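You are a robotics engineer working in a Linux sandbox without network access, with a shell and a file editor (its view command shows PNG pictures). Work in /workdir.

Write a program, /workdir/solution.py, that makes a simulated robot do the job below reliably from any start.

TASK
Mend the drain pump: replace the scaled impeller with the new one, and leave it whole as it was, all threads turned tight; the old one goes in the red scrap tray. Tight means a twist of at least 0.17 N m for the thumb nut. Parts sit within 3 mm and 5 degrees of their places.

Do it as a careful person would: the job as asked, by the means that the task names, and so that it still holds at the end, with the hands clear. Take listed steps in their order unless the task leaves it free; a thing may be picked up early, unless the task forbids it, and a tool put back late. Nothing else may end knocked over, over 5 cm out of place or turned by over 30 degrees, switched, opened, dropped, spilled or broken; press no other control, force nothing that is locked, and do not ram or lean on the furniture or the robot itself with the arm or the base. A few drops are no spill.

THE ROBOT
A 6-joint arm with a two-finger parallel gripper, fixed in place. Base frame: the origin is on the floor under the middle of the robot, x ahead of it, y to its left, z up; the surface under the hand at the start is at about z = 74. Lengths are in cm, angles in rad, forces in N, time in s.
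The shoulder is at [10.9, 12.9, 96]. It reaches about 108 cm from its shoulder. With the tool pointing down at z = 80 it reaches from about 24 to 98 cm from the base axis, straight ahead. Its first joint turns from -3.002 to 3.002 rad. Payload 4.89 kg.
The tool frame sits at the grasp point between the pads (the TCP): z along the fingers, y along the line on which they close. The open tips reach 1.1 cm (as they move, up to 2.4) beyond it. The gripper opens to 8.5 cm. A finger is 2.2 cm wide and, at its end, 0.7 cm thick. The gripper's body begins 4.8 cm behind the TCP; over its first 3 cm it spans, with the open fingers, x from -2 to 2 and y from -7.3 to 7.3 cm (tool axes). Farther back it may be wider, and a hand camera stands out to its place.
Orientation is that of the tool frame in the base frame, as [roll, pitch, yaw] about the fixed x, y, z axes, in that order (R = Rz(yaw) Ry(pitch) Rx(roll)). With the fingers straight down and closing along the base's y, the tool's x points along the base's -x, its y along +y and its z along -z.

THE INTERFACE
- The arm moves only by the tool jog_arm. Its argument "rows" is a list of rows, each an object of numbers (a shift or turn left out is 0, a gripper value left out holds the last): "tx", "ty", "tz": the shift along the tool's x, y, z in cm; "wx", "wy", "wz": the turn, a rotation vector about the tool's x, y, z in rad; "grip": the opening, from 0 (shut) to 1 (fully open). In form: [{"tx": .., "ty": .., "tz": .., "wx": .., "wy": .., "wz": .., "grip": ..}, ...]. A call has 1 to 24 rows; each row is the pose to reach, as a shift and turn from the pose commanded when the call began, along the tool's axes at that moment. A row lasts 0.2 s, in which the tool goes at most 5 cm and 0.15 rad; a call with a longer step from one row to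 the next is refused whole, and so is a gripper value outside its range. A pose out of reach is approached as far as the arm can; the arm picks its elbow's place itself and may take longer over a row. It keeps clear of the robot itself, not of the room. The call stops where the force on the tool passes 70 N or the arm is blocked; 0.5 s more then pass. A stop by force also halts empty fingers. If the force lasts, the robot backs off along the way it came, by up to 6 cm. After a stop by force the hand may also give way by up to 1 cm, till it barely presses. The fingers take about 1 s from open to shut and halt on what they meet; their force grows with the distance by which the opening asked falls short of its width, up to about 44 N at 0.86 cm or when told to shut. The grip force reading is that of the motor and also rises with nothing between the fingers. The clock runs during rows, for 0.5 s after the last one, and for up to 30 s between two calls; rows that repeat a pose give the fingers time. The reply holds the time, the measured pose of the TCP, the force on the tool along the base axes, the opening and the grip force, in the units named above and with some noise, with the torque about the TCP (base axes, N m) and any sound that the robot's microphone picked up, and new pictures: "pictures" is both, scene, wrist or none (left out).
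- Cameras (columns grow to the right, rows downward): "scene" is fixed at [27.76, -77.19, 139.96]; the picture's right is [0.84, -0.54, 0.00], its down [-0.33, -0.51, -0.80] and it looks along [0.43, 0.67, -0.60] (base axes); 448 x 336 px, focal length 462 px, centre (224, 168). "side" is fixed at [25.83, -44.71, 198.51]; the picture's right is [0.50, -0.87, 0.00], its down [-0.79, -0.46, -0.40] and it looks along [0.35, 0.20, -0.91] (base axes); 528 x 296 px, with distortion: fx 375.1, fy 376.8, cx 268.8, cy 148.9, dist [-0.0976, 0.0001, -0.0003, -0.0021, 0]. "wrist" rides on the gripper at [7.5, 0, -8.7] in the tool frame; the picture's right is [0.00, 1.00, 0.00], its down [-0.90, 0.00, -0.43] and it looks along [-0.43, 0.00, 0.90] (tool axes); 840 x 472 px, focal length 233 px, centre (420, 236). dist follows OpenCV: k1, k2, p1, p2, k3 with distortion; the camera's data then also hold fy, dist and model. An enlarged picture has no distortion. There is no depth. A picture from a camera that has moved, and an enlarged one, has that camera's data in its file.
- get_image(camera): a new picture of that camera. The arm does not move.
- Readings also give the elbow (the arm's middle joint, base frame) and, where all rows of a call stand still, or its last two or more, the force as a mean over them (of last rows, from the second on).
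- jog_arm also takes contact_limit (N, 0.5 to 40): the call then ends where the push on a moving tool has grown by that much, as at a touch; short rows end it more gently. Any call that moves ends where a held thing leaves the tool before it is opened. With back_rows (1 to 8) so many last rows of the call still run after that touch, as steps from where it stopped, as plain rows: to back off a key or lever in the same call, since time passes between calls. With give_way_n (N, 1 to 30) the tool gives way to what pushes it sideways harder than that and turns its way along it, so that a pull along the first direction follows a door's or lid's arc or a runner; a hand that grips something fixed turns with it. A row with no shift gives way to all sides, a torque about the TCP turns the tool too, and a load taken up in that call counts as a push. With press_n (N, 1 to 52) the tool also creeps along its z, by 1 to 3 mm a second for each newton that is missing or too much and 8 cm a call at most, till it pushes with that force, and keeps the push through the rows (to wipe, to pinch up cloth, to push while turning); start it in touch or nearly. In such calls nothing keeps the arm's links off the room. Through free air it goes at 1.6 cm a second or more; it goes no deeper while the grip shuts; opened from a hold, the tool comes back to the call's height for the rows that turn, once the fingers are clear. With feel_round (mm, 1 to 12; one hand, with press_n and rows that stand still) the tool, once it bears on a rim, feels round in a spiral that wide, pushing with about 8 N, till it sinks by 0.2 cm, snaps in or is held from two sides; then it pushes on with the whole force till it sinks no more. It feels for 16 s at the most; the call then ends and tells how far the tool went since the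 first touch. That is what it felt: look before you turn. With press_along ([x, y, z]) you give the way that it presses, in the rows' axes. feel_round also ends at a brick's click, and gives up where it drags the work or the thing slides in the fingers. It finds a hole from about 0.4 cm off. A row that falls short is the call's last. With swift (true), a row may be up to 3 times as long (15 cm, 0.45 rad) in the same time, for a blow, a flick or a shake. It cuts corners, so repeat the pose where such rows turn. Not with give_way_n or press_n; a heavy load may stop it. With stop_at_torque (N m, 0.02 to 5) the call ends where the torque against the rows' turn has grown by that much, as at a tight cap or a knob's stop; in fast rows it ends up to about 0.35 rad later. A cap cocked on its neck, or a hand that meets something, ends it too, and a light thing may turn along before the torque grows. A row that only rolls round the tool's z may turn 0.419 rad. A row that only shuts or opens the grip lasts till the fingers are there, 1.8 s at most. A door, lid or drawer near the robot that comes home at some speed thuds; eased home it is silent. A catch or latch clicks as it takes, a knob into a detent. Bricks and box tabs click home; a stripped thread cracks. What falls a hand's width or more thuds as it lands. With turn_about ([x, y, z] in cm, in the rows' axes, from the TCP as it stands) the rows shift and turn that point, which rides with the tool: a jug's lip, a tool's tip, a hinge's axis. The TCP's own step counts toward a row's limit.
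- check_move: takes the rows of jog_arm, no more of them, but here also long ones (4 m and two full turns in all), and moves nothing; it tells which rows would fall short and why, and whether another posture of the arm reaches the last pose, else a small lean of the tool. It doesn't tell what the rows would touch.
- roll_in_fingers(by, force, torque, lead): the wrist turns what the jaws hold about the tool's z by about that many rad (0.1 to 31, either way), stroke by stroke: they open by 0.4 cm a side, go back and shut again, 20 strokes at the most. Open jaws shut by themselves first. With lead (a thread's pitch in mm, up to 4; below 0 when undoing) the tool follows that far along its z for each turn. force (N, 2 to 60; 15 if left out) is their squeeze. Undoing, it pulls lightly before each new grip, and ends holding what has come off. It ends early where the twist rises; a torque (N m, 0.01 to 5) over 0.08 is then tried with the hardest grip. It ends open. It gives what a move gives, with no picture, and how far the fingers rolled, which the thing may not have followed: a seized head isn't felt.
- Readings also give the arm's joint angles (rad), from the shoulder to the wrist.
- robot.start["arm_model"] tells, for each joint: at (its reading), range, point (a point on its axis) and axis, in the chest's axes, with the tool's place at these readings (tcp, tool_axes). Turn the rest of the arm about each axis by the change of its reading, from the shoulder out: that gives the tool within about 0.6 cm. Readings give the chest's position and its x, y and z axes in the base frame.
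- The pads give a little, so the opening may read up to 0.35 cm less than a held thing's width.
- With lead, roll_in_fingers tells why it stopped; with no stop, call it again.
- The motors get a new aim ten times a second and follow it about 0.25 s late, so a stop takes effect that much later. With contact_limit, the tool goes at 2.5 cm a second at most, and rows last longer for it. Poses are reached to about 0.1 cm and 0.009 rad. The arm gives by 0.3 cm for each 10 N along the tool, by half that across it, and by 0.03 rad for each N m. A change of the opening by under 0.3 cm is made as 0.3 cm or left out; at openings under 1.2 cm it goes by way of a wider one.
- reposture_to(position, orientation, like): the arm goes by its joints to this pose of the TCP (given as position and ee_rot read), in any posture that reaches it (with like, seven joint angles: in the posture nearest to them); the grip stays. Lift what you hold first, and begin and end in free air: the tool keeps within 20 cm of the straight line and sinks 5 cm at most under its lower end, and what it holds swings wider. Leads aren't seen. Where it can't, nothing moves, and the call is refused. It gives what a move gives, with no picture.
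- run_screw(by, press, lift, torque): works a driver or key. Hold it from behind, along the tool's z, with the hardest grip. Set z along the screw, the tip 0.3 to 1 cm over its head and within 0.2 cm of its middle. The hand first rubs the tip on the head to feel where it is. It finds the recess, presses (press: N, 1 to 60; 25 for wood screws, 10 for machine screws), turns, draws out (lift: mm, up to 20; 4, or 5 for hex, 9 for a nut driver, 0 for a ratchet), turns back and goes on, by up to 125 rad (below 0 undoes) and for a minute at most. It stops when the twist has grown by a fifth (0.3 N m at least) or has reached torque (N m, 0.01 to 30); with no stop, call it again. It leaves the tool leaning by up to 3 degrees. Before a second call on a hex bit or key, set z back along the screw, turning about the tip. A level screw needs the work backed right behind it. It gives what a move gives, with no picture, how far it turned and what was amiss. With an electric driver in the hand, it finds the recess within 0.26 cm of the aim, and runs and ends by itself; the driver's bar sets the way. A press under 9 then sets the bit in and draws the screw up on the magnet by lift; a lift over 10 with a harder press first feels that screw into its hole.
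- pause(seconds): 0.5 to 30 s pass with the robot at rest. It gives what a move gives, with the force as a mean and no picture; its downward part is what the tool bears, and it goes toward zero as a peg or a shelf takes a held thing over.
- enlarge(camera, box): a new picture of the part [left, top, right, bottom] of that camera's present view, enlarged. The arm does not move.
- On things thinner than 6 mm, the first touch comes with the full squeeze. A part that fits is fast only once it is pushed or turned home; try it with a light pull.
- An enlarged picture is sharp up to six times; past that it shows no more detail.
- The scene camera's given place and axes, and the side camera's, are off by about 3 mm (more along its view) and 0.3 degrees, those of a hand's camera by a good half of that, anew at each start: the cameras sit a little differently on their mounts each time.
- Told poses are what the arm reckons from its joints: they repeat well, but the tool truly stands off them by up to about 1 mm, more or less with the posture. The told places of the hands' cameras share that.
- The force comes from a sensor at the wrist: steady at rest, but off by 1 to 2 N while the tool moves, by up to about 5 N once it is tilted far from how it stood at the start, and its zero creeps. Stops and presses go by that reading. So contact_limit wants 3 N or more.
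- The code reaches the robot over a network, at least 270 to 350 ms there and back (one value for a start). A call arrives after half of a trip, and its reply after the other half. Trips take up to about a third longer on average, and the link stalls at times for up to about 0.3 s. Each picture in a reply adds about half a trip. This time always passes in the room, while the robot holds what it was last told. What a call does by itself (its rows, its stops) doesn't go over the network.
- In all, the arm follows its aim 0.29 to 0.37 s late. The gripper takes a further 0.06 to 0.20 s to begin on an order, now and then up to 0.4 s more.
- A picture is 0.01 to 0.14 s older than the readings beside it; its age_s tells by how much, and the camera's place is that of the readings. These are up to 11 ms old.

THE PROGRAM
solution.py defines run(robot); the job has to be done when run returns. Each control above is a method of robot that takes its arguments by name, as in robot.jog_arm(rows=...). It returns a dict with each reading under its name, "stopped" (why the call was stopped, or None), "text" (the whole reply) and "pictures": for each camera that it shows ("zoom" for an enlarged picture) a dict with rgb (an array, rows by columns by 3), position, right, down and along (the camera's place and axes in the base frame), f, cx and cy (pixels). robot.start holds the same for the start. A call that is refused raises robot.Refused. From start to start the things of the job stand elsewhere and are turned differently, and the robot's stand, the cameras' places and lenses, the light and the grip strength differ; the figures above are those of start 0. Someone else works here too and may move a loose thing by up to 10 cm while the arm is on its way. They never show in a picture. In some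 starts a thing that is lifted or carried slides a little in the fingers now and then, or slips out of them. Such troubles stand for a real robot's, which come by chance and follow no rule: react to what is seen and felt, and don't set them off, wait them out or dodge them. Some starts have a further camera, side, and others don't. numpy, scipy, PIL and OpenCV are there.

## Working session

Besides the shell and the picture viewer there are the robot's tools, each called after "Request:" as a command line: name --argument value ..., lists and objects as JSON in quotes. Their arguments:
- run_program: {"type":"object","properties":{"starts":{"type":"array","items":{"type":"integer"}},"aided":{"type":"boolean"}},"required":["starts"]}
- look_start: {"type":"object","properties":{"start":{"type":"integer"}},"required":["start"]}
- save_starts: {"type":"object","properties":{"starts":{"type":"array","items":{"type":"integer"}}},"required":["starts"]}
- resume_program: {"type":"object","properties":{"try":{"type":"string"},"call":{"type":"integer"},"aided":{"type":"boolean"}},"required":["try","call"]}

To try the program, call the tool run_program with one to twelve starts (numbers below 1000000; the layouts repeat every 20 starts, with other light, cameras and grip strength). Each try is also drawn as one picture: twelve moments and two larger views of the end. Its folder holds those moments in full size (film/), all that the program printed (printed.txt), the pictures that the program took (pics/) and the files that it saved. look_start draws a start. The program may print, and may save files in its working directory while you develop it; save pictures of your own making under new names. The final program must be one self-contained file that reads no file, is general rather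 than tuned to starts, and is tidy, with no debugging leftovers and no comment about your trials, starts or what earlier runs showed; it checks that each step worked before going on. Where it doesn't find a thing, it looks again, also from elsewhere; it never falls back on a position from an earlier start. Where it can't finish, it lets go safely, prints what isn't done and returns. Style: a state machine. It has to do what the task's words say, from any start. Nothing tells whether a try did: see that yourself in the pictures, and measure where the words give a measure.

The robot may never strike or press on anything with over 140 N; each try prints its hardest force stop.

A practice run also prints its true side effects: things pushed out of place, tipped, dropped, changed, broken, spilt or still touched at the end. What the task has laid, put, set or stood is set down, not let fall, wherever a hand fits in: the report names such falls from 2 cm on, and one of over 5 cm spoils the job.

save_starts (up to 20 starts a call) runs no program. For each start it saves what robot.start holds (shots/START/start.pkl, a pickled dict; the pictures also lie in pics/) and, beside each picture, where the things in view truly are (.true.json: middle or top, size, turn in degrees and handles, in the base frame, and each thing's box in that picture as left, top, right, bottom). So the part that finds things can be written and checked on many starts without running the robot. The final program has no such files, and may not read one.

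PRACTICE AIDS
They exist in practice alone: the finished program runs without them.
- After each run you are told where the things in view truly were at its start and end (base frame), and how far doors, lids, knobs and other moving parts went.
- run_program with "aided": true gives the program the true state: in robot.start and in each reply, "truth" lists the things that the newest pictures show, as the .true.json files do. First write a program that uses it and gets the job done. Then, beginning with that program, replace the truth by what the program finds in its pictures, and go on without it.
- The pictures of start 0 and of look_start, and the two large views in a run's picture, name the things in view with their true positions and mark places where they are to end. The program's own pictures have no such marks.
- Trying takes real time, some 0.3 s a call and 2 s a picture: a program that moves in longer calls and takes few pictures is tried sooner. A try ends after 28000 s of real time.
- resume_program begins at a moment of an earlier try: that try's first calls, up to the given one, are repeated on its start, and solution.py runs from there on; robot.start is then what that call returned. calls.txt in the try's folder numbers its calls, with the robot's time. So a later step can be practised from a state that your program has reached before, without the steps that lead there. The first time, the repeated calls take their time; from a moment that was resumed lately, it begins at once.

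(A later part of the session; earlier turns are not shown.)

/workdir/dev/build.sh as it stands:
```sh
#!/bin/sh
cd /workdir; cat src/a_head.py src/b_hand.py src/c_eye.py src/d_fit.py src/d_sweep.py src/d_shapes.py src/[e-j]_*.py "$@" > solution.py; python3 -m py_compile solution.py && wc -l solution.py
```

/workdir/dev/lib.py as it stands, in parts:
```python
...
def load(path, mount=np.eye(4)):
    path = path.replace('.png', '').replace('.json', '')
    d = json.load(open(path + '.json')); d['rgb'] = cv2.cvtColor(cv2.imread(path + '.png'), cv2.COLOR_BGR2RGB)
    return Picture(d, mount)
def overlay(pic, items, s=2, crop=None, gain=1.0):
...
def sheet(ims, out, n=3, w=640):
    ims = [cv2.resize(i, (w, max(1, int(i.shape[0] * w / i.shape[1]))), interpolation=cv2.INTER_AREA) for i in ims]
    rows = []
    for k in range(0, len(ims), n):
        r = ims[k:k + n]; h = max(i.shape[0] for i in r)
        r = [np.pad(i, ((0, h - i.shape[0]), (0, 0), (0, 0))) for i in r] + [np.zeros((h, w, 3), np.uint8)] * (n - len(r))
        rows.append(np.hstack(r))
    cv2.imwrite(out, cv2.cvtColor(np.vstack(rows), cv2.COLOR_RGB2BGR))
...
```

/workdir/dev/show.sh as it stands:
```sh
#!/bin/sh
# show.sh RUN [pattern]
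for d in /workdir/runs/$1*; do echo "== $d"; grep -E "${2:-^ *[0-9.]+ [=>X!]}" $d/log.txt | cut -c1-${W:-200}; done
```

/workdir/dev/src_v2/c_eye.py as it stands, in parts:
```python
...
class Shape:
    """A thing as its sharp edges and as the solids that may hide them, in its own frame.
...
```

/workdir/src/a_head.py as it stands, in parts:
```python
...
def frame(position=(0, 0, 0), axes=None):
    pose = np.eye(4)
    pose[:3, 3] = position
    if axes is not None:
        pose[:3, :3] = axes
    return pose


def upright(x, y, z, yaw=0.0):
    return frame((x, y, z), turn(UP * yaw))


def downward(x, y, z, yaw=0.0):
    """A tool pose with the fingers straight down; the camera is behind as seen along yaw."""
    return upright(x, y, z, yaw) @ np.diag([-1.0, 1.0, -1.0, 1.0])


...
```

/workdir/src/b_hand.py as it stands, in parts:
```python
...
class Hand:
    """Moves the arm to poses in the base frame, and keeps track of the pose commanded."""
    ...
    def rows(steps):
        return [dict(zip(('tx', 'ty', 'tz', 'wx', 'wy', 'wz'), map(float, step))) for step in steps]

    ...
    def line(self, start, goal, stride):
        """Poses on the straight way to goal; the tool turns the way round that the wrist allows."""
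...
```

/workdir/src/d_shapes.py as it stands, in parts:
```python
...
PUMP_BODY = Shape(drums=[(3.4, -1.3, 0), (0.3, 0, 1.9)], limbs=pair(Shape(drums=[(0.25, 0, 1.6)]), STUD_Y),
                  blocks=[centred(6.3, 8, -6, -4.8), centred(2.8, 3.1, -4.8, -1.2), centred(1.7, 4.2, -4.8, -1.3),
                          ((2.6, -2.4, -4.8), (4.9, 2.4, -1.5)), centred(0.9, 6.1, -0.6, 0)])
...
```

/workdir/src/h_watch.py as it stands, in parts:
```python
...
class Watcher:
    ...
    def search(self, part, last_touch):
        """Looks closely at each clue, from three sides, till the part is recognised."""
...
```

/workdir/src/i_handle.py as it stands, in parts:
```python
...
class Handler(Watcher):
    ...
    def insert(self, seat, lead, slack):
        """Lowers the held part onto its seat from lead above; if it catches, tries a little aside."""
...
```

```bash
cd /workdir && W=190 dev/show.sh 022_start1 | sed -n '18,75p'; grep -h "find_pose" runs/02[012]_*/log.txt | awk '{for(i=1;i<=NF;i++) if($i ~ /^q=/) q=$i; print $5,$6,q,$(NF-1), $0}' | sed -E 's/^(\S+ \S+ \S+ \S+).*(err=\[[^]]*\]).*/\1 \2/' | sed -E 's/clue=\S*//' | sort | awk '{printf "%s\n",$0}' | head -120
```

```text
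 293.9 = take_stock #130 still=[0.68, 0.63, 0.7, 0.64] tray=[-1.4 14.8  0.4] [[0.1, -0.0, 0.0]]
 293.9 = best_grip #131 housing rank=0.0 w=3.0 open=4.4 clear=True lean=0 slope=0.00 land=0
 298.6 = recognise #133 housing q=0.74 at=[ 0. -0.  9.] err=[ 0.01 -0.05  0.03] dyaw=-0.3 tilt=0.0/0
 321.9 = look_in_hand #148 housing q=0.78 slid=[ 0.01 -0.   -0.03] [-0.3  0.4 -0.2] err=[ 0.01 -0.06 -0.04] dyaw=-0.4 tilt=0.5/0
 331.3 = lower #154 [-17.2   1.6  -0. ] -0.03
 334.8 = recognise #157 housing q=0.77 at=[-17.3   1.5   3. ] err=[-0.01 -0.03  0.03] dyaw=-0.6 tilt=0.0/0
 334.8 > scrap_old [] #157
 337.1 ! #158 jog_ 4  p=[17.48, 34.87, 97.42] q6=-0.953 F=[-0.1, 0.0, -0.1] Tz=-0.01 o=4.21 out of reach, approached as far as the arm can: row 4 (row 4: the arm would meet the robot's body;
 338.7 ! #160 jog_ 1  p=[17.48, 34.88, 97.43] q6=-0.953 F=[0.1, 0.1, 0.0] Tz=-0.01 o=4.21 out of reach, approached as far as the arm can: row 1 (row 1: the arm would meet the robot's body; s
 340.2 ! #162 jog_ 1  p=[17.48, 34.88, 97.43] q6=-0.953 F=[0.0, 0.1, -0.3] Tz=-0.01 o=4.21 out of reach, approached as far as the arm can: row 1 (row 1: the arm would meet the robot's body; 
 340.2 X take_stock: the scrap tray is not in sight q=0.77 s=[0.67, 0.59, 0.57]
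 340.2 > let_go [] #163
 343.2 ! #165 jog_ 5  p=[17.48, 34.88, 97.43] q6=-0.953 F=[0.0, -0.1, -0.1] Tz=-0.01 o=5.38 out of reach, approached as far as the arm can: row 1 (row 1: the arm would meet the robot's body;
 343.2 > scrap_old [] #165
 344.3 ! #166 jog_ 1  p=[17.48, 34.88, 97.43] q6=-0.953 F=[-0.2, 0.0, -0.3] Tz=-0.01 o=5.38 out of reach, approached as far as the arm can: row 1 (row 1: the arm would meet the robot's body;
 345.9 ! #168 jog_ 1  p=[17.48, 34.88, 97.43] q6=-0.953 F=[-0.3, 0.1, -0.3] Tz=-0.02 o=5.38 out of reach, approached as far as the arm can: row 1 (row 1: the arm would meet the robot's body;
 347.5 ! #170 jog_ 1  p=[17.48, 34.88, 97.43] q6=-0.953 F=[-0.1, 0.1, -0.3] Tz=-0.02 o=5.38 out of reach, approached as far as the arm can: row 1 (row 1: the arm would meet the robot's body;
 347.5 X take_stock: the scrap tray is not in sight q=0.77 s=[0.67, 0.59, 0.57]
 347.5 > let_go [] #171
 350.4 ! #173 jog_ 5  p=[17.48, 34.88, 97.43] q6=-0.953 F=[-0.1, 0.3, -0.1] Tz=-0.02 o=6.59 out of reach, approached as far as the arm can: row 1 (row 1: the arm would meet the robot's body;
 350.4 > scrap_old [] #173
 351.5 ! #174 jog_ 1  p=[17.48, 34.88, 97.43] q6=-0.953 F=[-0.3, 0.3, -0.2] Tz=-0.01 o=6.59 out of reach, approached as far as the arm can: row 1 (row 1: the arm would meet the robot's body;
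 353.1 ! #176 jog_ 1  p=[17.48, 34.88, 97.43] q6=-0.953 F=[-0.1, 0.0, -0.3] Tz=-0.02 o=6.59 out of reach, approached as far as the arm can: row 1 (row 1: the arm would meet the robot's body;
 354.6 ! #178 jog_ 1  p=[17.48, 34.88, 97.43] q6=-0.953 F=[-0.2, 0.1, -0.3] Tz=-0.02 o=6.59 out of reach, approached as far as the arm can: row 1 (row 1: the arm would meet the robot's body;
 354.6 = take_stock #179 still=[0.72, 0.65, 0.55, 0.54, 0.67] tray=[-2.3 14.4  0.4] [[0.6, -0.9, 0.0]]
 354.6 = best_grip #180 scaled impeller rank=0.0 w=1.4 open=2.8 clear=True lean=0 slope=0.00 land=0
 359.1 = recognise #182 scaled impeller q=0.76 at=[-0.   0.   7.4] err=[ 0.01 -0.08  0.  ] dyaw=0.5 tilt=0.0/0
 385.8 ! TEST DROP scaled impeller at [-2.3 14.3  6.8]
 385.8 X scrap_old: the move was stopped: test drop q=0.76 s=[0.67, 0.66, 0.56]
 385.8 > let_go [] #200
 389.3 > scrap_old [] #202
 416.0 = find_pose #215 scaled impeller clue=[-10.4  10.2   0.9] q=0.26 at=[-12.1   9.3   2.7] err=[ 4.27 -9.97  1.09] dyaw=-13.5 tilt=95.2/0 12s
 436.8 = find_pose #222 scaled impeller clue=[-0.   0.   7.4] q=0.36 at=[-0.2  0.2  5.8] err=[13.4   1.91  4.13] dyaw=20.8 tilt=171.1/0 21s
 458.5 = find_pose #228 scaled impeller clue=[-14.6   1.8   0.9] q=0.26 at=[-14.8   1.9   1.2] err=[ 11.61 -12.73  -0.45] dyaw=-3.2 tilt=96.6/0 16s
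 477.6 = find_pose #234 scaled impeller clue=[-17.6   1.8   6.3] q=0.29 at=[-18.    1.7   5. ] err=[ 11.83 -15.86   3.32] dyaw=-16.9 tilt=174.6/0 25s
 500.1 = find_pose #240 scaled impeller clue=[-1.4 -6.   1.5] q=0.22 at=[-3.1 -3.9  1. ] err=[17.5  -0.96 -0.55] dyaw=29.6 tilt=64.8/0 14s
 519.7 = find_pose #246 scaled impeller clue=[-11.6  -7.2   1.5] q=0.31 at=[-13.4  -6.6   3.6] err=[ 20.18 -11.39   1.97] dyaw=0.2 tilt=95.9/0 22s
 539.9 = find_pose #252 scaled impeller clue=[-2.1 13.7  1.1] q=0.80 at=[-2.3 13.6  1.6] err=[-0.01 -0.09  0.01] dyaw=-0.5 tilt=0.2/0 9s
 539.9 = take_stock #252 still=[0.72, 0.72, 0.69, 0.62] tray=[-1.4 14.8  0.4] [[0.1, -0.0, 0.0]]
 539.9 = best_grip #253 scaled impeller rank=0.0 w=1.4 open=2.8 clear=True lean=0 slope=0.00 land=0
 539.9 = best_grip #254 scaled impeller rank=0.0 w=1.4 open=2.8 clear=True lean=0 slope=0.00 land=0
 551.4 = recognise #256 scaled impeller q=0.75 at=[-2.3 13.6  1.6] err=[-0.01 -0.09  0.01] dyaw=-0.2 tilt=0.0/0
 559.0 ! #261 jog_ 8 {'contact_limit': 8} p=[5.38, 50.05, 78.72] q6=-0.29 F=[0.5, 0.8, 0.5] Tz=0.0 o=2.81 stopped in row 8: the force on the tool changed by as much as was asked; the command
 559.0 X scrap_old: the move was stopped: stopped in row 8: the force on the tool changed by as much as was asked; the commanded pose now lies on the row's line, as far along as the tool got
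 559.0 > let_go [] #261
 562.7 > scrap_old [] #263
 589.3 = find_pose #276 scaled impeller clue=[-2.3 13.6  1.6] q=0.80 at=[-2.3 13.4  1.6] err=[ 0.05 -0.11  0.02] dyaw=0.3 tilt=0.2/0 17s
 589.3 = take_stock #276 still=[0.71, 0.68, 0.7, 0.63] tray=[-1.5 14.5  0.4] [[0.1, -0.1, 0.0]]
 589.3 = best_grip #277 scaled impeller rank=0.0 w=1.4 open=2.8 clear=True lean=0 slope=0.00 land=0
 589.3 = best_grip #278 scaled impeller rank=0.0 w=1.4 open=2.8 clear=True lean=0 slope=0.00 land=0
 603.0 = recognise #280 scaled impeller q=0.73 at=[-2.3 13.4  1.6] err=[ 0.03 -0.12  0.02] dyaw=0.5 tilt=0.0/0
 608.5 ! #283 jog_ 8 {'contact_limit': 8} p=[5.62, 49.94, 78.72] q6=0.215 F=[0.5, 0.6, 0.8] Tz=0.0 o=2.85 stopped in row 8: the force on the tool changed by as much as was asked; the command
 608.5 X scrap_old: the move was stopped: stopped in row 8: the force on the tool changed by as much as was asked; the commanded pose now lies on the row's line, as far along as the tool got
 608.5 > let_go [] #283
 612.2 > scrap_old [] #285
 638.0 = find_pose #298 scaled impeller clue=[-2.3 13.4  1.6] q=0.81 at=[-2.4 13.1  1.6] err=[ 0.01 -0.06  0.02] dyaw=0.3 tilt=0.1/0 14s
 638.0 = take_stock #298 still=[0.72, 0.65, 0.71, 0.62] tray=[-1.5 14.2  0.4] [[0.2, -0.0, 0.0]]
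 638.0 = best_grip #299 scaled impeller rank=0.0 w=1.4 open=2.8 clear=True lean=0 slope=0.00 land=0
housing  q=0.30 tilt=81.7/180 err=[32.58 -7.41  2.77]
housing  q=0.31 tilt=101.3/0 err=[-3.73  2.36 -1.78]
housing  q=0.31 tilt=118.8/64 err=[ 2.42 -0.7  -1.26]
housing  q=0.32 tilt=81.9/180 err=[32.49 -8.9  -1.93]
housing  q=0.33 tilt=124.7/0 err=[15.53 13.04 -1.05]
housing  q=0.34 tilt=117.3/0 err=[-6.06  7.36 -0.5 ]
housing  q=0.34 tilt=79.7/180 err=[32.67 -7.65  2.29]
housing  q=0.34 tilt=93.8/180 err=[33.54 -5.87  1.6 ]
housing  q=0.38 tilt=74.2/64 err=[23.69 -7.32 -2.79]
housing  q=0.39 tilt=154.0/180 err=[21.23  0.82 -0.99]
housing  q=0.39 tilt=75.1/64 err=[23.6  -7.1  -2.47]
housing  q=0.40 tilt=143.3/180 err=[21.62  1.01 -1.2 ]
housing  q=0.40 tilt=152.3/64 err=[ 6.8  -2.34 -2.4 ]
housing  q=0.41 tilt=135.0/0 err=[ 6.64 13.69  0.36]
housing  q=0.41 tilt=151.8/64 err=[ 7.05 -2.28 -2.86]
housing  q=0.41 tilt=152.0/64 err=[ 7.01 -2.26 -2.83]
housing  q=0.42 tilt=148.2/180 err=[21.51 -0.06 -0.87]
housing  q=0.42 tilt=148.5/180 err=[21.65 -0.26 -1.07]
housing  q=0.42 tilt=151.0/64 err=[ 7.09 -2.25 -2.81]
housing  q=0.42 tilt=151.1/64 err=[ 7.07 -2.24 -2.78]
housing  q=0.43 tilt=152.0/64 err=[ 6.98 -2.32 -2.79]
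housing  q=0.44 tilt=148.4/64 err=[ 7.21 -1.99 -2.92]
housing  q=0.44 tilt=152.2/180 err=[21.42  0.67 -1.03]
housing  q=0.44 tilt=160.3/0 err=[ 9.35 24.72 -0.59]
housing  q=0.45 tilt=147.1/64 err=[ 7.28 -2.07 -2.9 ]
housing  q=0.45 tilt=149.4/64 err=[ 7.13 -1.99 -2.93]
housing  q=0.45 tilt=176.1/64 err=[ 5.74 -2.66 -2.01]
housing  q=0.46 tilt=149.1/64 err=[ 7.15 -2.05 -2.94]
housing  q=0.46 tilt=173.0/180 err=[22.38  0.5  -0.22]
housing  q=0.48 tilt=127.7/0 err=[ 7.89 14.17 -1.42]
housing  q=0.49 tilt=179.4/64 err=[ 5.57 -2.7  -1.83]
housing  q=0.51 tilt=179.0/64 err=[ 7.98 -2.67 -1.82]
housing  q=0.52 tilt=179.0/64 err=[ 8.   -2.71 -1.76]
housing  q=0.53 tilt=179.3/64 err=[ 8.   -2.71 -1.81]
housing  q=0.53 tilt=179.5/64 err=[ 7.97 -2.71 -1.79]
housing  q=0.53 tilt=179.6/64 err=[ 7.96 -2.71 -1.79]
housing  q=0.54 tilt=179.3/64 err=[ 7.97 -2.72 -1.79]
housing  q=0.55 tilt=177.8/0 err=[9.900e+00 2.296e+01 2.000e-02]
housing  q=0.55 tilt=179.2/64 err=[ 7.98 -2.68 -1.78]
housing  q=0.57 tilt=179.6/180 err=[22.38  0.17 -0.  ]
housing  q=0.58 tilt=179.9/180 err=[22.39  0.17  0.  ]
housing  q=0.58 tilt=179.9/180 err=[22.39  0.19  0.  ]
housing  q=0.58 tilt=179.9/180 err=[22.41  0.2  -0.  ]
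housing  q=0.58 tilt=179.9/180 err=[22.42  0.19 -0.  ]
housing  q=0.59 tilt=179.9/180 err=[ 2.239e+01  1.800e-01 -1.000e-02]
housing  q=0.60 tilt=178.7/0 err=[9.900e+00 2.301e+01 1.000e-02]
housing  q=0.60 tilt=179.0/180 err=[22.38  0.2  -0.03]
housing  q=0.66 tilt=123.9/124 err=[-0.01  0.01  0.02]
housing  q=0.67 tilt=123.6/124 err=[-0.03  0.13  0.01]
housing  q=0.75 tilt=0.1/0 err=[-0.14 -0.02  0.07]
housing  q=0.75 tilt=0.2/0 err=[ 0.09 -0.04  0.  ]
housing  q=0.75 tilt=0.2/0 err=[-0.08 -0.12  0.03]
housing  q=0.75 tilt=0.3/0 err=[-0.02 -0.13  0.03]
housing  q=0.76 tilt=0.0/0 err=[ 0.09 -0.04  0.  ]
housing  q=0.79 tilt=0.2/0 err=[-0.1   0.06  0.  ]
new impeller q=0.36 tilt=45.3/133 err=[-0.82 -1.36  1.4 ]
new impeller q=0.70 tilt=0.4/0 err=[-0.05 -0.1   0.02]
new impeller q=0.72 tilt=0.2/0 err=[ 0.07 -0.04  0.02]
new impeller q=0.72 tilt=0.3/0 err=[-0.11 -0.03  0.02]
new impeller q=0.73 tilt=134.8/133 err=[-0.04 -0.09 -0.07]
new impeller q=0.73 tilt=134.9/133 err=[-0.02 -0.1  -0.09]
new impeller q=0.75 tilt=0.2/0 err=[0.1  0.04 0.05]
new impeller q=0.78 tilt=0.1/0 err=[-0.05 -0.05  0.05]
new impeller q=0.78 tilt=0.1/0 err=[-0.09 -0.12  0.04]
new impeller q=0.78 tilt=0.2/0 err=[ 0.02 -0.02  0.02]
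new impeller q=0.78 tilt=0.2/0 err=[-0.07  0.06  0.06]
new impeller q=0.80 tilt=0.1/0 err=[-0.03 -0.04 -0.02]
new impeller q=0.80 tilt=0.1/0 err=[-0.05  0.05  0.02]
new impeller q=0.80 tilt=0.3/0 err=[-0.02 -0.01 -0.03]
new impeller q=0.81 tilt=0.1/0 err=[-0.07 -0.05  0.02]
new impeller q=0.81 tilt=0.2/0 err=[ 0.05 -0.11  0.03]
new impeller q=0.82 tilt=0.1/0 err=[-0.   -0.11  0.01]
scaled impeller q=0.22 tilt=64.8/0 err=[17.5  -0.96 -0.55]
scaled impeller q=0.26 tilt=95.2/0 err=[ 4.27 -9.97  1.09]
scaled impeller q=0.26 tilt=96.6/0 err=[ 11.61 -12.73  -0.45]
scaled impeller q=0.29 tilt=174.6/0 err=[ 11.83 -15.86   3.32]
scaled impeller q=0.31 tilt=95.9/0 err=[ 20.18 -11.39   1.97]
scaled impeller q=0.36 tilt=171.1/0 err=[13.4   1.91  4.13]
scaled impeller q=0.53 tilt=99.2/0 err=[-11.73 -24.52  -7.23]
scaled impeller q=0.66 tilt=2.4/2 err=[-0.04 -0.15 -0.03]
scaled impeller q=0.80 tilt=0.2/0 err=[ 0.05 -0.11  0.02]
scaled impeller q=0.80 tilt=0.2/0 err=[-0.01 -0.09  0.01]
scaled impeller q=0.81 tilt=0.1/0 err=[ 0.01 -0.06  0.02]
thumb nut q=0.16 tilt=71.1/80 err=[8.88 1.19 2.28]
thumb nut q=0.16 tilt=95.0/80 err=[ 0.96 -4.43  1.48]
thumb nut q=0.29 tilt=3.2/80 err=[ 0.04  4.46 -1.58]
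thumb nut q=0.29 tilt=6.5/80 err=[-2.75  1.05  0.09]
thumb nut q=0.30 tilt=25.7/80 err=[ 0.18 -1.23  0.8 ]
thumb nut q=0.32 tilt=90.6/0 err=[  5.95 -11.97  -1.67]
thumb nut q=0.38 tilt=88.6/0 err=[ -3.12 -12.12  -0.92]
thumb nut q=0.50 tilt=88.2/80 err=[ 0.01  0.05 -0.42]
thumb nut q=0.60 tilt=80.9/80 err=[-0.03 -0.1  -0.05]
thumb nut q=0.62 tilt=80.7/80 err=[-0.02 -0.09 -0.09]
thumb nut q=0.62 tilt=80.8/80 err=[-0.02 -0.11 -0.05]
thumb nut q=0.64 tilt=80.9/81 err=[ 0.02 -0.05 -0.02]
thumb nut q=0.65 tilt=80.4/80 err=[ 0.08 -0.03 -0.08]
thumb nut q=0.68 tilt=80.6/80 err=[-0.01 -0.04 -0.06]
thumb nut q=0.70 tilt=80.0/80 err=[-0.06 -0.03 -0.11]
thumb nut q=0.71 tilt=179.3  787.7 = find_pose #479 thumb nut    0.    2.1] q=0.71 at=[-15.8  -0.    2.1] tilt=179.3 16s
thumb nut q=0.72 tilt=179.3/180 err=[-0.04 -0.09 -0.03]
thumb nut q=0.74 tilt=179.8/180 err=[-0.04 -0.07 -0.09]
thumb nut q=0.75 tilt=80.2/80 err=[-0.07 -0.06 -0.1 ]
thumb nut q=0.77 tilt=179.7/180 err=[-0.03 -0.06 -0.08]
thumb nut q=0.78 tilt=0.1/0 err=[-0.13  0.01  0.03]
thumb nut q=0.82 tilt=0.2/0 err=[ 0.03 -0.07 -0.04]
thumb nut q=0.87 tilt=0.1/0 err=[ 0.02 -0.08 -0.04]
```

```bash
cd /workdir && ls runs/022_start1 runs/022_start1/film; grep -n -E "^ *(25[2-9]|26[0-2])\b" runs/022_start1/calls.txt | cut -c1-200; ls runs/022_start1/pics | wc -l; ls runs/022_start1/pics | sed -n '1,400p' | grep png | tr '\n' ' ' | cut -c1-2500; grep -E "#25[5-9]|#26[01]" runs/022_start1/log.txt | cut -c1-220; sed -n '76,100p' <(W=190 dev/show.sh 022_start1)
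```

```text
runs/022_start1:
calls.txt
film
film.png
log.txt
pics
printed.txt
solution.py

runs/022_start1/film:
00_0s.png
01_38s.png
02_97s.png
03_147s.png
04_210s.png
05_294s.png
06_458s.png
07_647s.png
08_797s.png
09_947s.png
10_1172s.png
11_1349s.png
252:252 540.2 s enlarge
253:253 547.2 s check_move
254:254 547.6 s check_move
255:255 551.4 s jog_arm
256:256 551.6 s enlarge
257:257 552.9 s jog_arm
258:258 554.1 s jog_arm
259:259 555.2 s jog_arm
260:260 556.3 s jog_arm
261:261 559.0 s jog_arm
262:262 560.6 s jog_arm
272
000_scene.png 000_side.png 000_wrist.png 001_wrist.png 002_scene.png 004_wrist.png 007_zoom.png 010_zoom.png 013_zoom.png 015_zoom.png 017_zoom.png 021_wrist.png 024_wrist.png 026_wrist.png 029_zoom.png 031_zoom.png 034_zoom.png 038_zoom.png 081_zoom.png 091_zoom.png 095_wrist.png 097_wrist.png 099_wrist.png 102_zoom.png 143_zoom.png 153_zoom.png 156_wrist.png 158_wrist.png 161_wrist.png 164_zoom.png 180_zoom.png 190_zoom.png 192_wrist.png 194_wrist.png 196_wrist.png 201_wrist.png 203_wrist.png 205_wrist.png 209_wrist.png 211_wrist.png 213_wrist.png 216_zoom.png 232_wrist.png 241_wrist.png 243_wrist.png 245_wrist.png 248_zoom.png 250_zoom.png 252_zoom.png 255_zoom.png 258_zoom.png 260_zoom.png 262_zoom.png 264_zoom.png 267_zoom.png 269_zoom.png 271_zoom.png 273_zoom.png 276_zoom.png 278_zoom.png 280_zoom.png 282_zoom.png 284_zoom.png 287_zoom.png 289_zoom.png 291_zoom.png 293_zoom.png 298_zoom.png 308_wrist.png 310_wrist.png 312_wrist.png 315_zoom.png 317_zoom.png 319_zoom.png 323_zoom.png 332_wrist.png 334_wrist.png 336_wrist.png 338_zoom.png 340_zoom.png 342_zoom.png 347_zoom.png 357_wrist.png 361_zoom.png 368_zoom.png 372_wrist.png 374_wrist.png 376_wrist.png 379_zoom.png 399_wrist.png 401_wrist.png 403_wrist.png 405_zoom.png 407_zoom.png 409_zoom.png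 413_zoom.png 428_zoom.png 440_zoom.png 443_wrist.png 445_wrist.png 447_wrist.png 450_zoom.png 466_zoom.png 477_wrist.png 479_wrist.png 481_wrist.png 483_zoom.png 485_zoom.png 487_zoom.png 491_zoom.png 504_zoom.png 515_zoom.png 518_wrist.png 520_wrist.png 523_wrist.png 526_zoom.png 541_zoom.png 552_wrist.png 554_wrist.png 557_wrist.png 559_zoom.png 561_zoom.png 563_zoom.png 565_zoom.png 605_zoom.png 608_wrist.png 610_wrist.png 612_wrist.png 615_zoom.png 625_zoom.png 635_zoom.png 675_zoom.png 703_wrist.png 705_wrist.png 707_wrist.png 709_zoom.png 
 551.4   #255 jog_ 14  p=[5.26, 50.02, 83.33] q6=-0.276 F=[0.5, 0.8, -0.1] Tz=-0.01 o=2.77 
 551.4 = recognise #256 scaled impeller q=0.75 at=[-2.3 13.6  1.6] err=[-0.01 -0.09  0.01] dyaw=-0.2 tilt=0.0/0
 552.9   #257 jog_ 1  p=[5.27, 50.04, 81.83] q6=-0.284 F=[0.6, 0.4, -0.2] Tz=0.01 o=2.77 
 554.1   #258 jog_ 1  p=[5.34, 49.99, 81.82] q6=-0.286 F=[0.4, 0.3, -0.3] Tz=0.01 o=2.81 
 555.2   #259 jog_ 1  p=[5.39, 50.05, 81.73] q6=-0.286 F=[0.5, 0.2, -0.3] Tz=0.0 o=2.81 
 556.3   #260 jog_ 1  p=[5.38, 50.04, 81.85] q6=-0.291 F=[0.5, 0.6, -0.1] Tz=0.0 o=2.81 
 559.0 ! #261 jog_ 8 {'contact_limit': 8} p=[5.38, 50.05, 78.72] q6=-0.29 F=[0.5, 0.8, 0.5] Tz=0.0 o=2.81 stopped in row 8: the force on the tool changed by as much as was asked; the commanded pose now lies on the row's 
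 559.0 > let_go [] #261
 638.0 = best_grip #300 scaled impeller rank=0.0 w=1.4 open=2.8 clear=True lean=0 slope=0.00 land=0
 650.7 = recognise #302 scaled impeller q=0.76 at=[-2.3 13.1  1.6] err=[-0.01 -0.06  0.02] dyaw=0.2 tilt=0.0/0
 668.6 = look_in_hand #316 scaled impeller q=0.69 slid=[ 0.01  0.   -0.35] [-6.3  0.2  0.9] err=[ 0.05  0.11 -0.3 ] dyaw=0.2 tilt=6.2/0
 675.6 = lower #320 [-1.5 14.2  0.3] 0.32
 678.9 = recognise #323 scaled impeller q=0.76 at=[-1.8 14.2  1.5] err=[ 0.03 -0.06  0.  ] dyaw=0.5 tilt=0.0/0
 678.9 > fit_new [] #323
 691.1 = take_stock #330 still=[0.72, 0.72, 0.69, 0.62, 0.65] tray=[-1.5 14.1  0.4] [[0.1, 0.0, 0.0]]
 691.1 = best_grip #331 new impeller rank=0.0 w=1.4 open=2.8 clear=True lean=0 slope=0.00 land=0
 696.3 = recognise #333 new impeller q=0.78 at=[-10.3 -12.4   1.1] err=[ 0.01 -0.11  0.  ] dyaw=0.8 tilt=0.0/0
 717.7 ! TEST DROP new impeller at [-3.9 -4.8 10.9]
 717.7 X fit_new: the move was stopped: test drop q=0.78 s=[0.65, 0.63, 0.53]
 717.7 > let_go [] #347
 721.4 > fit_new [] #349
 747.8 = find_pose #362 new impeller clue=[-3.8 -6.6  1.5] q=0.78 at=[-5.8 -6.1  2.4] err=[-0.05 -0.05  0.05] dyaw=0.1 tilt=0.1/0 13s
 747.8 = take_stock #362 still=[0.71, 0.68, 0.67, 0.64] tray=[-1.6 14.1  0.4] [[0.2, 0.0, 0.0]]
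 747.8 = best_grip #363 new impeller rank=0.0 w=1.4 open=2.8 clear=True lean=0 slope=0.00 land=0
 760.0 = recognise #365 new impeller q=0.75 at=[-5.8 -6.1  2.4] err=[-0.02 -0.06  0.05] dyaw=0.5 tilt=0.0/0
 780.9 = look_in_hand #380 new impeller q=0.7 slid=[ 0.03  0.45 -0.53] [-4.3  0.3 -0.5] err=[ 0.11  0.3  -0.53] dyaw=-0.3 tilt=4.5/0
 793.5 ! #386 jog_ 4 {'press_n': 25, 'feel_round': 3} p=[19.01, 51.93, 84.17] q6=-0.522 F=[-0.02, -0.37, 6.67] Tz=0.02 o=1.4 the tool went since the first touch: [0.12, 0.37, -1.7] | stopped
 800.1 = height_on #391 new impeller h=-0.02 q=0.65 err=[ 0.04 -0.07 -0.02] dyaw=0.9 tilt=0.0/1
 800.1 > fit_housing [] #391
 811.9 = take_stock #398 still=[0.71, 0.7, 0.68, 0.63, 0.7] tray=[-1.6 14.1  0.4] [[0.2, 0.0, 0.0]]
 811.9 = best_grip #399 housing rank=0.0 w=3.0 open=4.4 clear=True lean=0 slope=0.00 land=0
 817.2 = recognise #401 housing q=0.76 at=[-17.3   1.6   3. ] err=[-0.03 -0.04  0.03] dyaw=-0.6 tilt=0.0/0
 840.1 = look_in_hand #416 housing q=0.74 slid=[0.02 0.   0.03] [-0.2  0.3 -0.2] err=[-0.01 -0.03 -0.1 ] dyaw=-0.5 tilt=0.2/0
```

```bash
cd /workdir && cat > /tmp/v1.py <<'E'
import sys; sys.path.insert(0,'/workdir/dev')
from lib import *
r='/workdir/runs/022_start1/pics/'
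ims=[cv2.cvtColor(cv2.imread(r+n),cv2.COLOR_BGR2RGB) for n in ('291_zoom.png','298_zoom.png','323_zoom.png','347_zoom.png','368_zoom.png','361_zoom.png')]
sheet(ims,'/tmp/a.png',3,480)
E
python3 /tmp/v1.py
```

```text
(no output)
```

View /tmp/a.png

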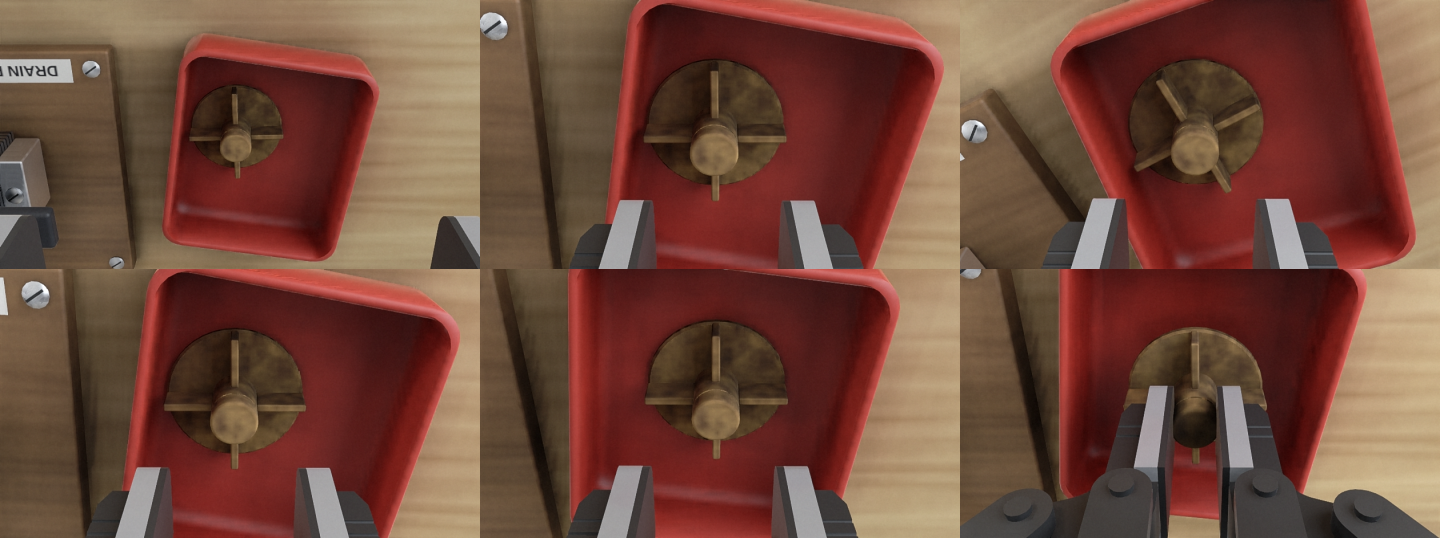

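```bash
cd /workdir && W=230 dev/show.sh 022_start3 | grep -n -v -E "take_stock|let_go|> " | sed -n '1,60p'
```

```text
1:== /workdir/runs/022_start3
3:  19.3 = measure_pump #16 True q=0.77 pump=[ 57.25 -29.04  80.  ] -0.1 mount=[ 0.07 -0.08 -0.15] err=[-0.05 -0.04  0.03] dyaw=-0.1 tilt=0.0/0
5:  47.2 = find_pose #29 new impeller clue=[ -3.8 -19.4   1.1] q=0.80 at=[ -3.8 -19.4   1.1] err=[-0.02 -0.01 -0.03] dyaw=-0.3 tilt=0.3/0 11s
7:  58.7 = height_on #32 thumb nut h=-0.02 q=0.9 err=[-0.05 -0.05 -0.02] dyaw=0.0 tilt=0.0/0
8: 154.4 = look_in_hand #66 thumb nut q=0.89 slid=[-0.04 -0.11 -0.06] [-0.1 -1.4  0. ] err=[-0.08 -0.08  0.02] dyaw=0.0 tilt=1.3/1
9: 163.6 = lower #72 [-12.  -9.   0.] 0.06
10: 167.3 = recognise #75 thumb nut q=0.9 at=[-12.   -9.    2.2] err=[-0.06 -0.01  0.  ] dyaw=0.0 tilt=0.0/0
13: 184.2 = height_on #84 thumb nut h=-0.03 q=0.91 err=[-0.04 -0.04 -0.03] dyaw=0.0 tilt=0.0/0
14: 280.5 ! TEST DROP thumb nut at [-6.3  7.3  8.7]
15: 280.5 X remove_nut: the move was stopped: test drop q=0.91 s=[0.6, 0.57, 0.52]
18: 313.6 = find_pose #135 thumb nut clue=[-3.2  6.   1.5] q=0.62 at=[-2.3  6.1  2.2] err=[-0.02 -0.09 -0.09] dyaw=0.0 tilt=80.7/80 10s
20: 313.6 = best_grip #149 thumb nut rank=1.1 w=1.5 open=2.2 clear=False lean=17 slope=0.00 land=85
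21: 349.0 = recognise #151 thumb nut q=0.63 at=[-2.3  6.1  2.2] err=[-0.03 -0.09 -0.09] dyaw=0.0 tilt=80.7/80
22: 354.2 ! #154 jog_ 7 {'contact_limit': 8} p=[52.67, -22.4, 78.63] q6=-0.569 F=[0.0, -0.5, 0.8] Tz=0.0 o=2.21 stopped in row 7: the force on the tool changed by as much as was asked; the commanded pose now lies on the row's line, a
23: 354.2 X remove_nut: the move was stopped: stopped in row 7: the force on the tool changed by as much as was asked; the commanded pose now lies on the row's line, as far along as the tool got q=0.63 s=[0.62, 0.58, 0.54]
26: 386.6 = find_pose #169 thumb nut clue=[-3.2  9.   2.7] q=0.29 at=[-5.   7.3  2.4] err=[-2.75  1.05  0.09] dyaw=0.0 tilt=6.5/80 22s
27: 411.9 = find_pose #175 thumb nut clue=[-2.3  6.1  2.2] q=0.60 at=[-2.3  6.1  2.2] err=[-0.03 -0.1  -0.05] dyaw=0.0 tilt=80.9/80 24s
29: 411.9 = best_grip #196 thumb nut rank=1.1 w=1.5 open=2.9 clear=True lean=32 slope=0.00 land=86
30: 442.8 = recognise #198 thumb nut q=0.68 at=[-2.3  6.1  2.2] err=[-0.06 -0.09 -0.05] dyaw=0.0 tilt=80.9/80
31: 450.6 ! #203 jog_ 7 {'contact_limit': 8} p=[52.21, -22.32, 78.17] q6=-0.609 F=[-0.2, -0.8, -0.3] Tz=0.06 o=2.88 stopped in row 7: the force on the tool changed by as much as was asked; the commanded pose now lies on the row's lin
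32: 450.6 X remove_nut: the move was stopped: stopped in row 7: the force on the tool changed by as much as was asked; the commanded pose now lies on the row's line, as far along as the tool got q=0.68 s=[0.61, 0.57, 0.54]
35: 482.5 = find_pose #218 thumb nut clue=[-3.8  9.6  1.5] q=0.29 at=[-2.2 10.7  0.7] err=[ 0.04  4.46 -1.58] dyaw=0.0 tilt=3.2/80 22s
36: 505.3 = find_pose #224 thumb nut clue=[-2.3  6.1  2.2] q=0.62 at=[-2.3  6.1  2.3] err=[-0.02 -0.11 -0.05] dyaw=0.0 tilt=80.8/80 24s
38: 505.3 = best_grip #247 thumb nut rank=1.1 w=1.5 open=2.9 clear=True lean=9 slope=0.00 land=77
39: 541.8 = recognise #249 thumb nut q=0.63 at=[-2.3  6.2  2.3] err=[-0.01 -0.07 -0.05] dyaw=0.0 tilt=80.8/80
40: 557.5 = best_grip #264 thumb nut rank=1.0 w=2.48 open=3.9 clear=True lean=29 slope=0.00 land=0
41: 557.5 = righting_pose #264 at=[-18.   -0.    1.1] tilt=81 lean=9
42: 566.9 X look_in_hand: the thumb nut is not seen in the fingers q=0.43 s=[0.46, 0.46, 0.43]
45: 605.1 = find_pose #287 thumb nut clue=[-16.1   0.2   2.9] q=0.77 at=[-15.7   0.2   2.1] err=[-0.03 -0.06 -0.08] dyaw=0.0 tilt=179.7/180 18s
47: 605.1 = best_grip #288 thumb nut rank=1.0 w=2.48 open=3.9 clear=True lean=0 slope=-0.00 land=False
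48: 621.7 = recognise #290 thumb nut q=0.77 at=[-15.7   0.2   2.1] err=[-0.03 -0.07 -0.08] dyaw=0.0 tilt=179.7/180
49: 634.1 = best_grip #300 thumb nut rank=1.0 w=2.48 open=3.9 clear=True lean=0 slope=-0.00 land=False
50: 634.1 = best_grip #302 thumb nut rank=1.0 w=2.48 open=3.9 clear=True lean=0 slope=0.00 land=False
51: 634.1 = best_grip #304 thumb nut rank=1.0 w=2.48 open=3.9 clear=True lean=0 slope=-0.01 land=False
52: 634.1 = best_grip #306 thumb nut rank=1.0 w=2.48 open=3.9 clear=True lean=0 slope=0.00 land=False
53: 634.1 = best_grip #308 thumb nut rank=1.0 w=2.48 open=3.9 clear=True lean=0 slope=-0.00 land=False
54: 634.1 = best_grip #311 thumb nut rank=1.0 w=2.48 open=3.9 clear=True lean=0 slope=0.00 land=False
55: 634.1 = best_grip #313 thumb nut rank=1.0 w=2.48 open=3.9 clear=True lean=0 slope=-0.00 land=False
56: 634.1 = best_grip #315 thumb nut rank=1.0 w=2.48 open=3.9 clear=True lean=0 slope=0.00 land=False
57: 634.1 = best_grip #317 thumb nut rank=1.0 w=2.48 open=3.9 clear=True lean=0 slope=-0.01 land=False
58: 634.1 = best_grip #319 thumb nut rank=1.0 w=2.48 open=3.9 clear=True lean=0 slope=0.00 land=False
59: 634.1 = best_grip #321 thumb nut rank=1.0 w=2.48 open=3.9 clear=True lean=0 slope=-0.00 land=False
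60: 634.1 = best_grip #323 thumb nut rank=1.0 w=2.48 open=3.9 clear=True lean=0 slope=0.00 land=False
61: 634.1 = best_grip #325 thumb nut rank=1.0 w=2.48 open=3.9 clear=True lean=0 slope=0.00 land=False
62: 634.1 = best_grip #327 thumb nut rank=1.0 w=2.48 open=3.9 clear=True lean=0 slope=-0.00 land=False
63: 634.1 = best_grip #329 thumb nut rank=1.0 w=2.48 open=3.9 clear=True lean=0 slope=0.00 land=False
64: 634.1 = best_grip #331 thumb nut rank=1.0 w=2.48 open=3.9 clear=True lean=0 slope=-0.01 land=False
65: 634.1 = best_grip #333 thumb nut rank=1.0 w=2.48 open=3.9 clear=True lean=0 slope=0.00 land=False
66: 634.1 = best_grip #335 thumb nut rank=1.0 w=2.48 open=3.9 clear=True lean=0 slope=-0.00 land=False
67: 634.1 = best_grip #338 thumb nut rank=1.0 w=2.48 open=3.9 clear=True lean=0 slope=0.00 land=False
68: 634.1 = best_grip #340 thumb nut rank=1.0 w=2.48 open=3.9 clear=True lean=0 slope=-0.00 land=False
69: 634.1 = best_grip #342 thumb nut rank=1.0 w=2.48 open=3.9 clear=True lean=0 slope=0.00 land=False
70: 634.1 = best_grip #344 thumb nut rank=1.0 w=2.48 open=3.9 clear=True lean=0 slope=-0.01 land=False
71: 634.1 = best_grip #346 thumb nut rank=1.0 w=2.48 open=3.9 clear=True lean=0 slope=0.00 land=False
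72: 634.1 = best_grip #348 thumb nut rank=1.0 w=2.48 open=3.9 clear=True lean=0 slope=-0.00 land=False
73: 634.1 = best_grip #351 thumb nut rank=1.0 w=2.48 open=3.9 clear=True lean=0 slope=0.00 land=False
74: 634.1 = best_grip #353 thumb nut rank=1.0 w=2.48 open=3.9 clear=True lean=0 slope=-0.00 land=False
75: 634.1 = best_grip #355 thumb nut rank=1.0 w=2.48 open=3.9 clear=True lean=0 slope=0.00 land=False
76: 634.1 = best_grip #357 thumb nut rank=1.0 w=2.48 open=3.9 clear=True lean=0 slope=-0.01 land=False
77: 634.1 = best_grip #359 thumb nut rank=1.0 w=2.48 open=3.9 clear=True lean=0 slope=0.00 land=False
```

```bash
cd /workdir && cat > dev/map1.py <<'E'

def run(robot):
    import re
    hand = Hand(robot)
    print('shoulder', hand.shoulder, 'pos', hand.position)
    base = math.atan2(*(hand.position - hand.shoulder)[1::-1])
    for bearing in (-0.6, 0.0, 0.6, 1.0, 1.4, 1.8):
        for z in (77, 84, 92, 100, 110):
            out = []
            for dyaw in (-2.4, -1.4, 0, 1.4, 2.4):
                u = np.array([math.cos(bearing), math.sin(bearing), 0])
                P = lambda r: downward(*(hand.shoulder + r * u)[:2], z, bearing + dyaw)
                radii = np.arange(40, 10, -1.5)
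                way = hand.line(hand.aim, P(40), 4.0)[::-8][::-1]
                way = way[-(24 - len(radii)):] if len(way) > 24 - len(radii) else way
                way2 = way + [P(r) for r in radii]
                try: t = robot.check_move(rows=hand.rows(map(hand.step_to, way2)))['text']
                except robot.Refused as e: out.append('ref'); continue
                m = re.search(r'[Rr]ows? (\d+)', t) if 'short' in t else None
                k = int(m.group(1)) - 1 - len(way) if m else None
                out.append('ok' if m is None else (f'{radii[k]:.0f}' if k >= 0 else 'way'))
                if bearing == 0 and z == 100 and dyaw == 0: print(t)
            print(bearing, z, out)
E
dev/build.sh dev/map1.py
```

```text
1384 solution.py
```

Request:
run_program --starts '[1]' --aided true

```text
start 1: the program ran to its end; ended at 41 s after 150 calls; force stops 0; side effects: none; picture: runs/023_start1/film.png
truly, at the start (base frame, cm): new impeller middle [31.4, 42.0, 75.2], turned -160.0 degrees; pump housing middle [19.0, 51.1, 83.0], turned 0.0 degrees; thumb nut middle [13.8, 52.3, 82.8], turned 0.0 degrees; thumb nut middle [24.2, 52.3, 82.8], turned 0.0 degrees; scaled impeller middle [19.0, 52.3, 81.5], turned 0.0 degrees; scrap tray top [4.1, 50.9, 74.4], turned -99.0 degrees; red scrap tray middle [4.1, 50.9, 75.5], turned -99.0 degrees; drain pump leaflet middle [7.6, 71.7, 87.3], turned 4.0 degrees
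truly, at the end (base frame, cm): new impeller middle [31.4, 42.0, 75.2], turned -160.0 degrees; pump housing middle [19.0, 51.1, 83.0], turned 0.0 degrees; thumb nut middle [13.8, 52.3, 82.8], turned 0.0 degrees; thumb nut middle [24.2, 52.3, 82.8], turned 0.0 degrees; scaled impeller middle [19.0, 52.3, 81.5], turned 0.0 degrees; scrap tray top [4.1, 50.9, 74.4], turned -99.0 degrees; red scrap tray middle [4.1, 50.9, 75.5], turned -99.0 degrees; drain pump leaflet middle [7.6, 71.7, 87.3], turned 4.0 degrees
shoulder [6.020e+00 1.000e-02 9.599e+01] pos [ 17.67  40.32 112.5 ]
-0.6 77 ['way', 'way', 'way', 'way', 'way']
-0.6 84 ['way', 'way', 'way', 'way', 'way']
-0.6 92 ['way', 'way', 'way', 'way', 'way']
-0.6 100 ['way', 'way', 'way', 'way', 'way']
-0.6 110 ['way', 'way', 'way', 'way', 'way']
0.0 77 ['way', 'way', 'way', 'way', 'way']
0.0 84 ['way', 'way', 'way', 'way', 'way']
0.0 92 ['way', 'way', 'way', 'way', 'way']
would fall short: row 1, 2, 3, 4, 5, 6, 7, 8, 9, 10, 11, 12, 13, 14, 15, 16, 17, 18, 19, 20, 21, 22 (row 1: the arm would meet the robot's body; short by 15.4 cm and 0.0 rad; no clear posture reaches the last pose from here; it does with the tool turned by [-0.524, 0.0, 0.0] rad about the base axes)
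0.0 100 ['way', 'way', 'way', 'way', 'way']
0.0 110 ['way', 'way', 'way', 'way', 'way']
0.6 77 ['26', '26', '26', '26', '26']
0.6 84 ['22', '22', '22', '22', '22']
0.6 92 ['20', '19', '19', '19', '20']
0.6 100 ['18', '16', '18', '18', '20']
0.6 110 ['13', '13', '13', '13', '20']
1.0 77 ['26', '26', '26', '26', 'way']
1.0 84 ['22', '22', '22', '22', 'way']
1.0 92 ['20', '19', '19', '19', 'way']
1.0 100 ['34', '34', '34', '34', 'way']
1.0 110 ['36', '36', '36', '36', 'way']
1.4 77 ['26', '26', '26', '26', 'way']
1.4 84 ['26', '26', '26', '26', 'way']
1.4 92 ['32', '32', '32', '32', 'way']
1.4 100 ['37', '37', '37', '37', 'way']
1.4 110 ['38', '38', '38', '38', 'way']
1.8 77 ['26', '26', '26', 'way', 'way']
1.8 84 ['28', '28', '28', 'way', 'way']
1.8 92 ['36', '36', '36', 'way', 'way']
1.8 100 ['way', 'way', 'way', 'way', 'way']
1.8 110 ['way', 'way', 'way', 'way', 'way']
```

```bash
cd /workdir && ls runs/022_start3/pics | grep png | sed -n '20,50p' | tr '\n' ' '; cat > /tmp/v2.py <<'E'
import sys; sys.path.insert(0,'/workdir/dev')
from lib import *
def wire(shape):
    lines=[]
    for lo,hi in shape.blocks:
        c=np.array([[x,y,z] for x in (lo[0],hi[0]) for y in (lo[1],hi[1]) for z in (lo[2],hi[2])])
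        lines+=[(c[i],c[j]) for i in range(8) for j in range(i) if (c[i]!=c[j]).sum()==1]
    return Shape(lines=lines,rings=[(z,r) for r,b,t in shape.drums for z in (b,t)],drums=shape.drums,blocks=shape.blocks)
r='/workdir/runs/022_start3/pics/'
pump=upright(57.25,-29.04,80,math.radians(-0.1)); mount=frame((0.07,-0.08,-0.15))
names=sorted(n for n in os.listdir(r) if n.endswith('zoom.png'))
pick=sys.argv[1:]
ims=[overlay(load(r+n+'_zoom',mount),[(wire(PUMP_BODY),pump)],s=1,gain=1.5) for n in pick]
sheet(ims,'/tmp/a.png',2,800)
E
```

```text
095_zoom.png 099_wrist.png 101_wrist.png 103_wrist.png 106_zoom.png 154_wrist.png 157_wrist.png 159_wrist.png 161_zoom.png 164_zoom.png 166_zoom.png 184_zoom.png 192_wrist.png 194_wrist.png 197_wrist.png 199_zoom.png 201_zoom.png 203_zoom.png 206_zoom.png 208_zoom.png 210_zoom.png 234_zoom.png 245_wrist.png 247_wrist.png 249_wrist.png 252_zoom.png 254_zoom.png 256_zoom.png 258_zoom.png 261_zoom.png 263_zoom.png 
```

```bash
cd /workdir && python3 /tmp/v2.py 161 164 166 184 234 201
```

```text
(no output)
```

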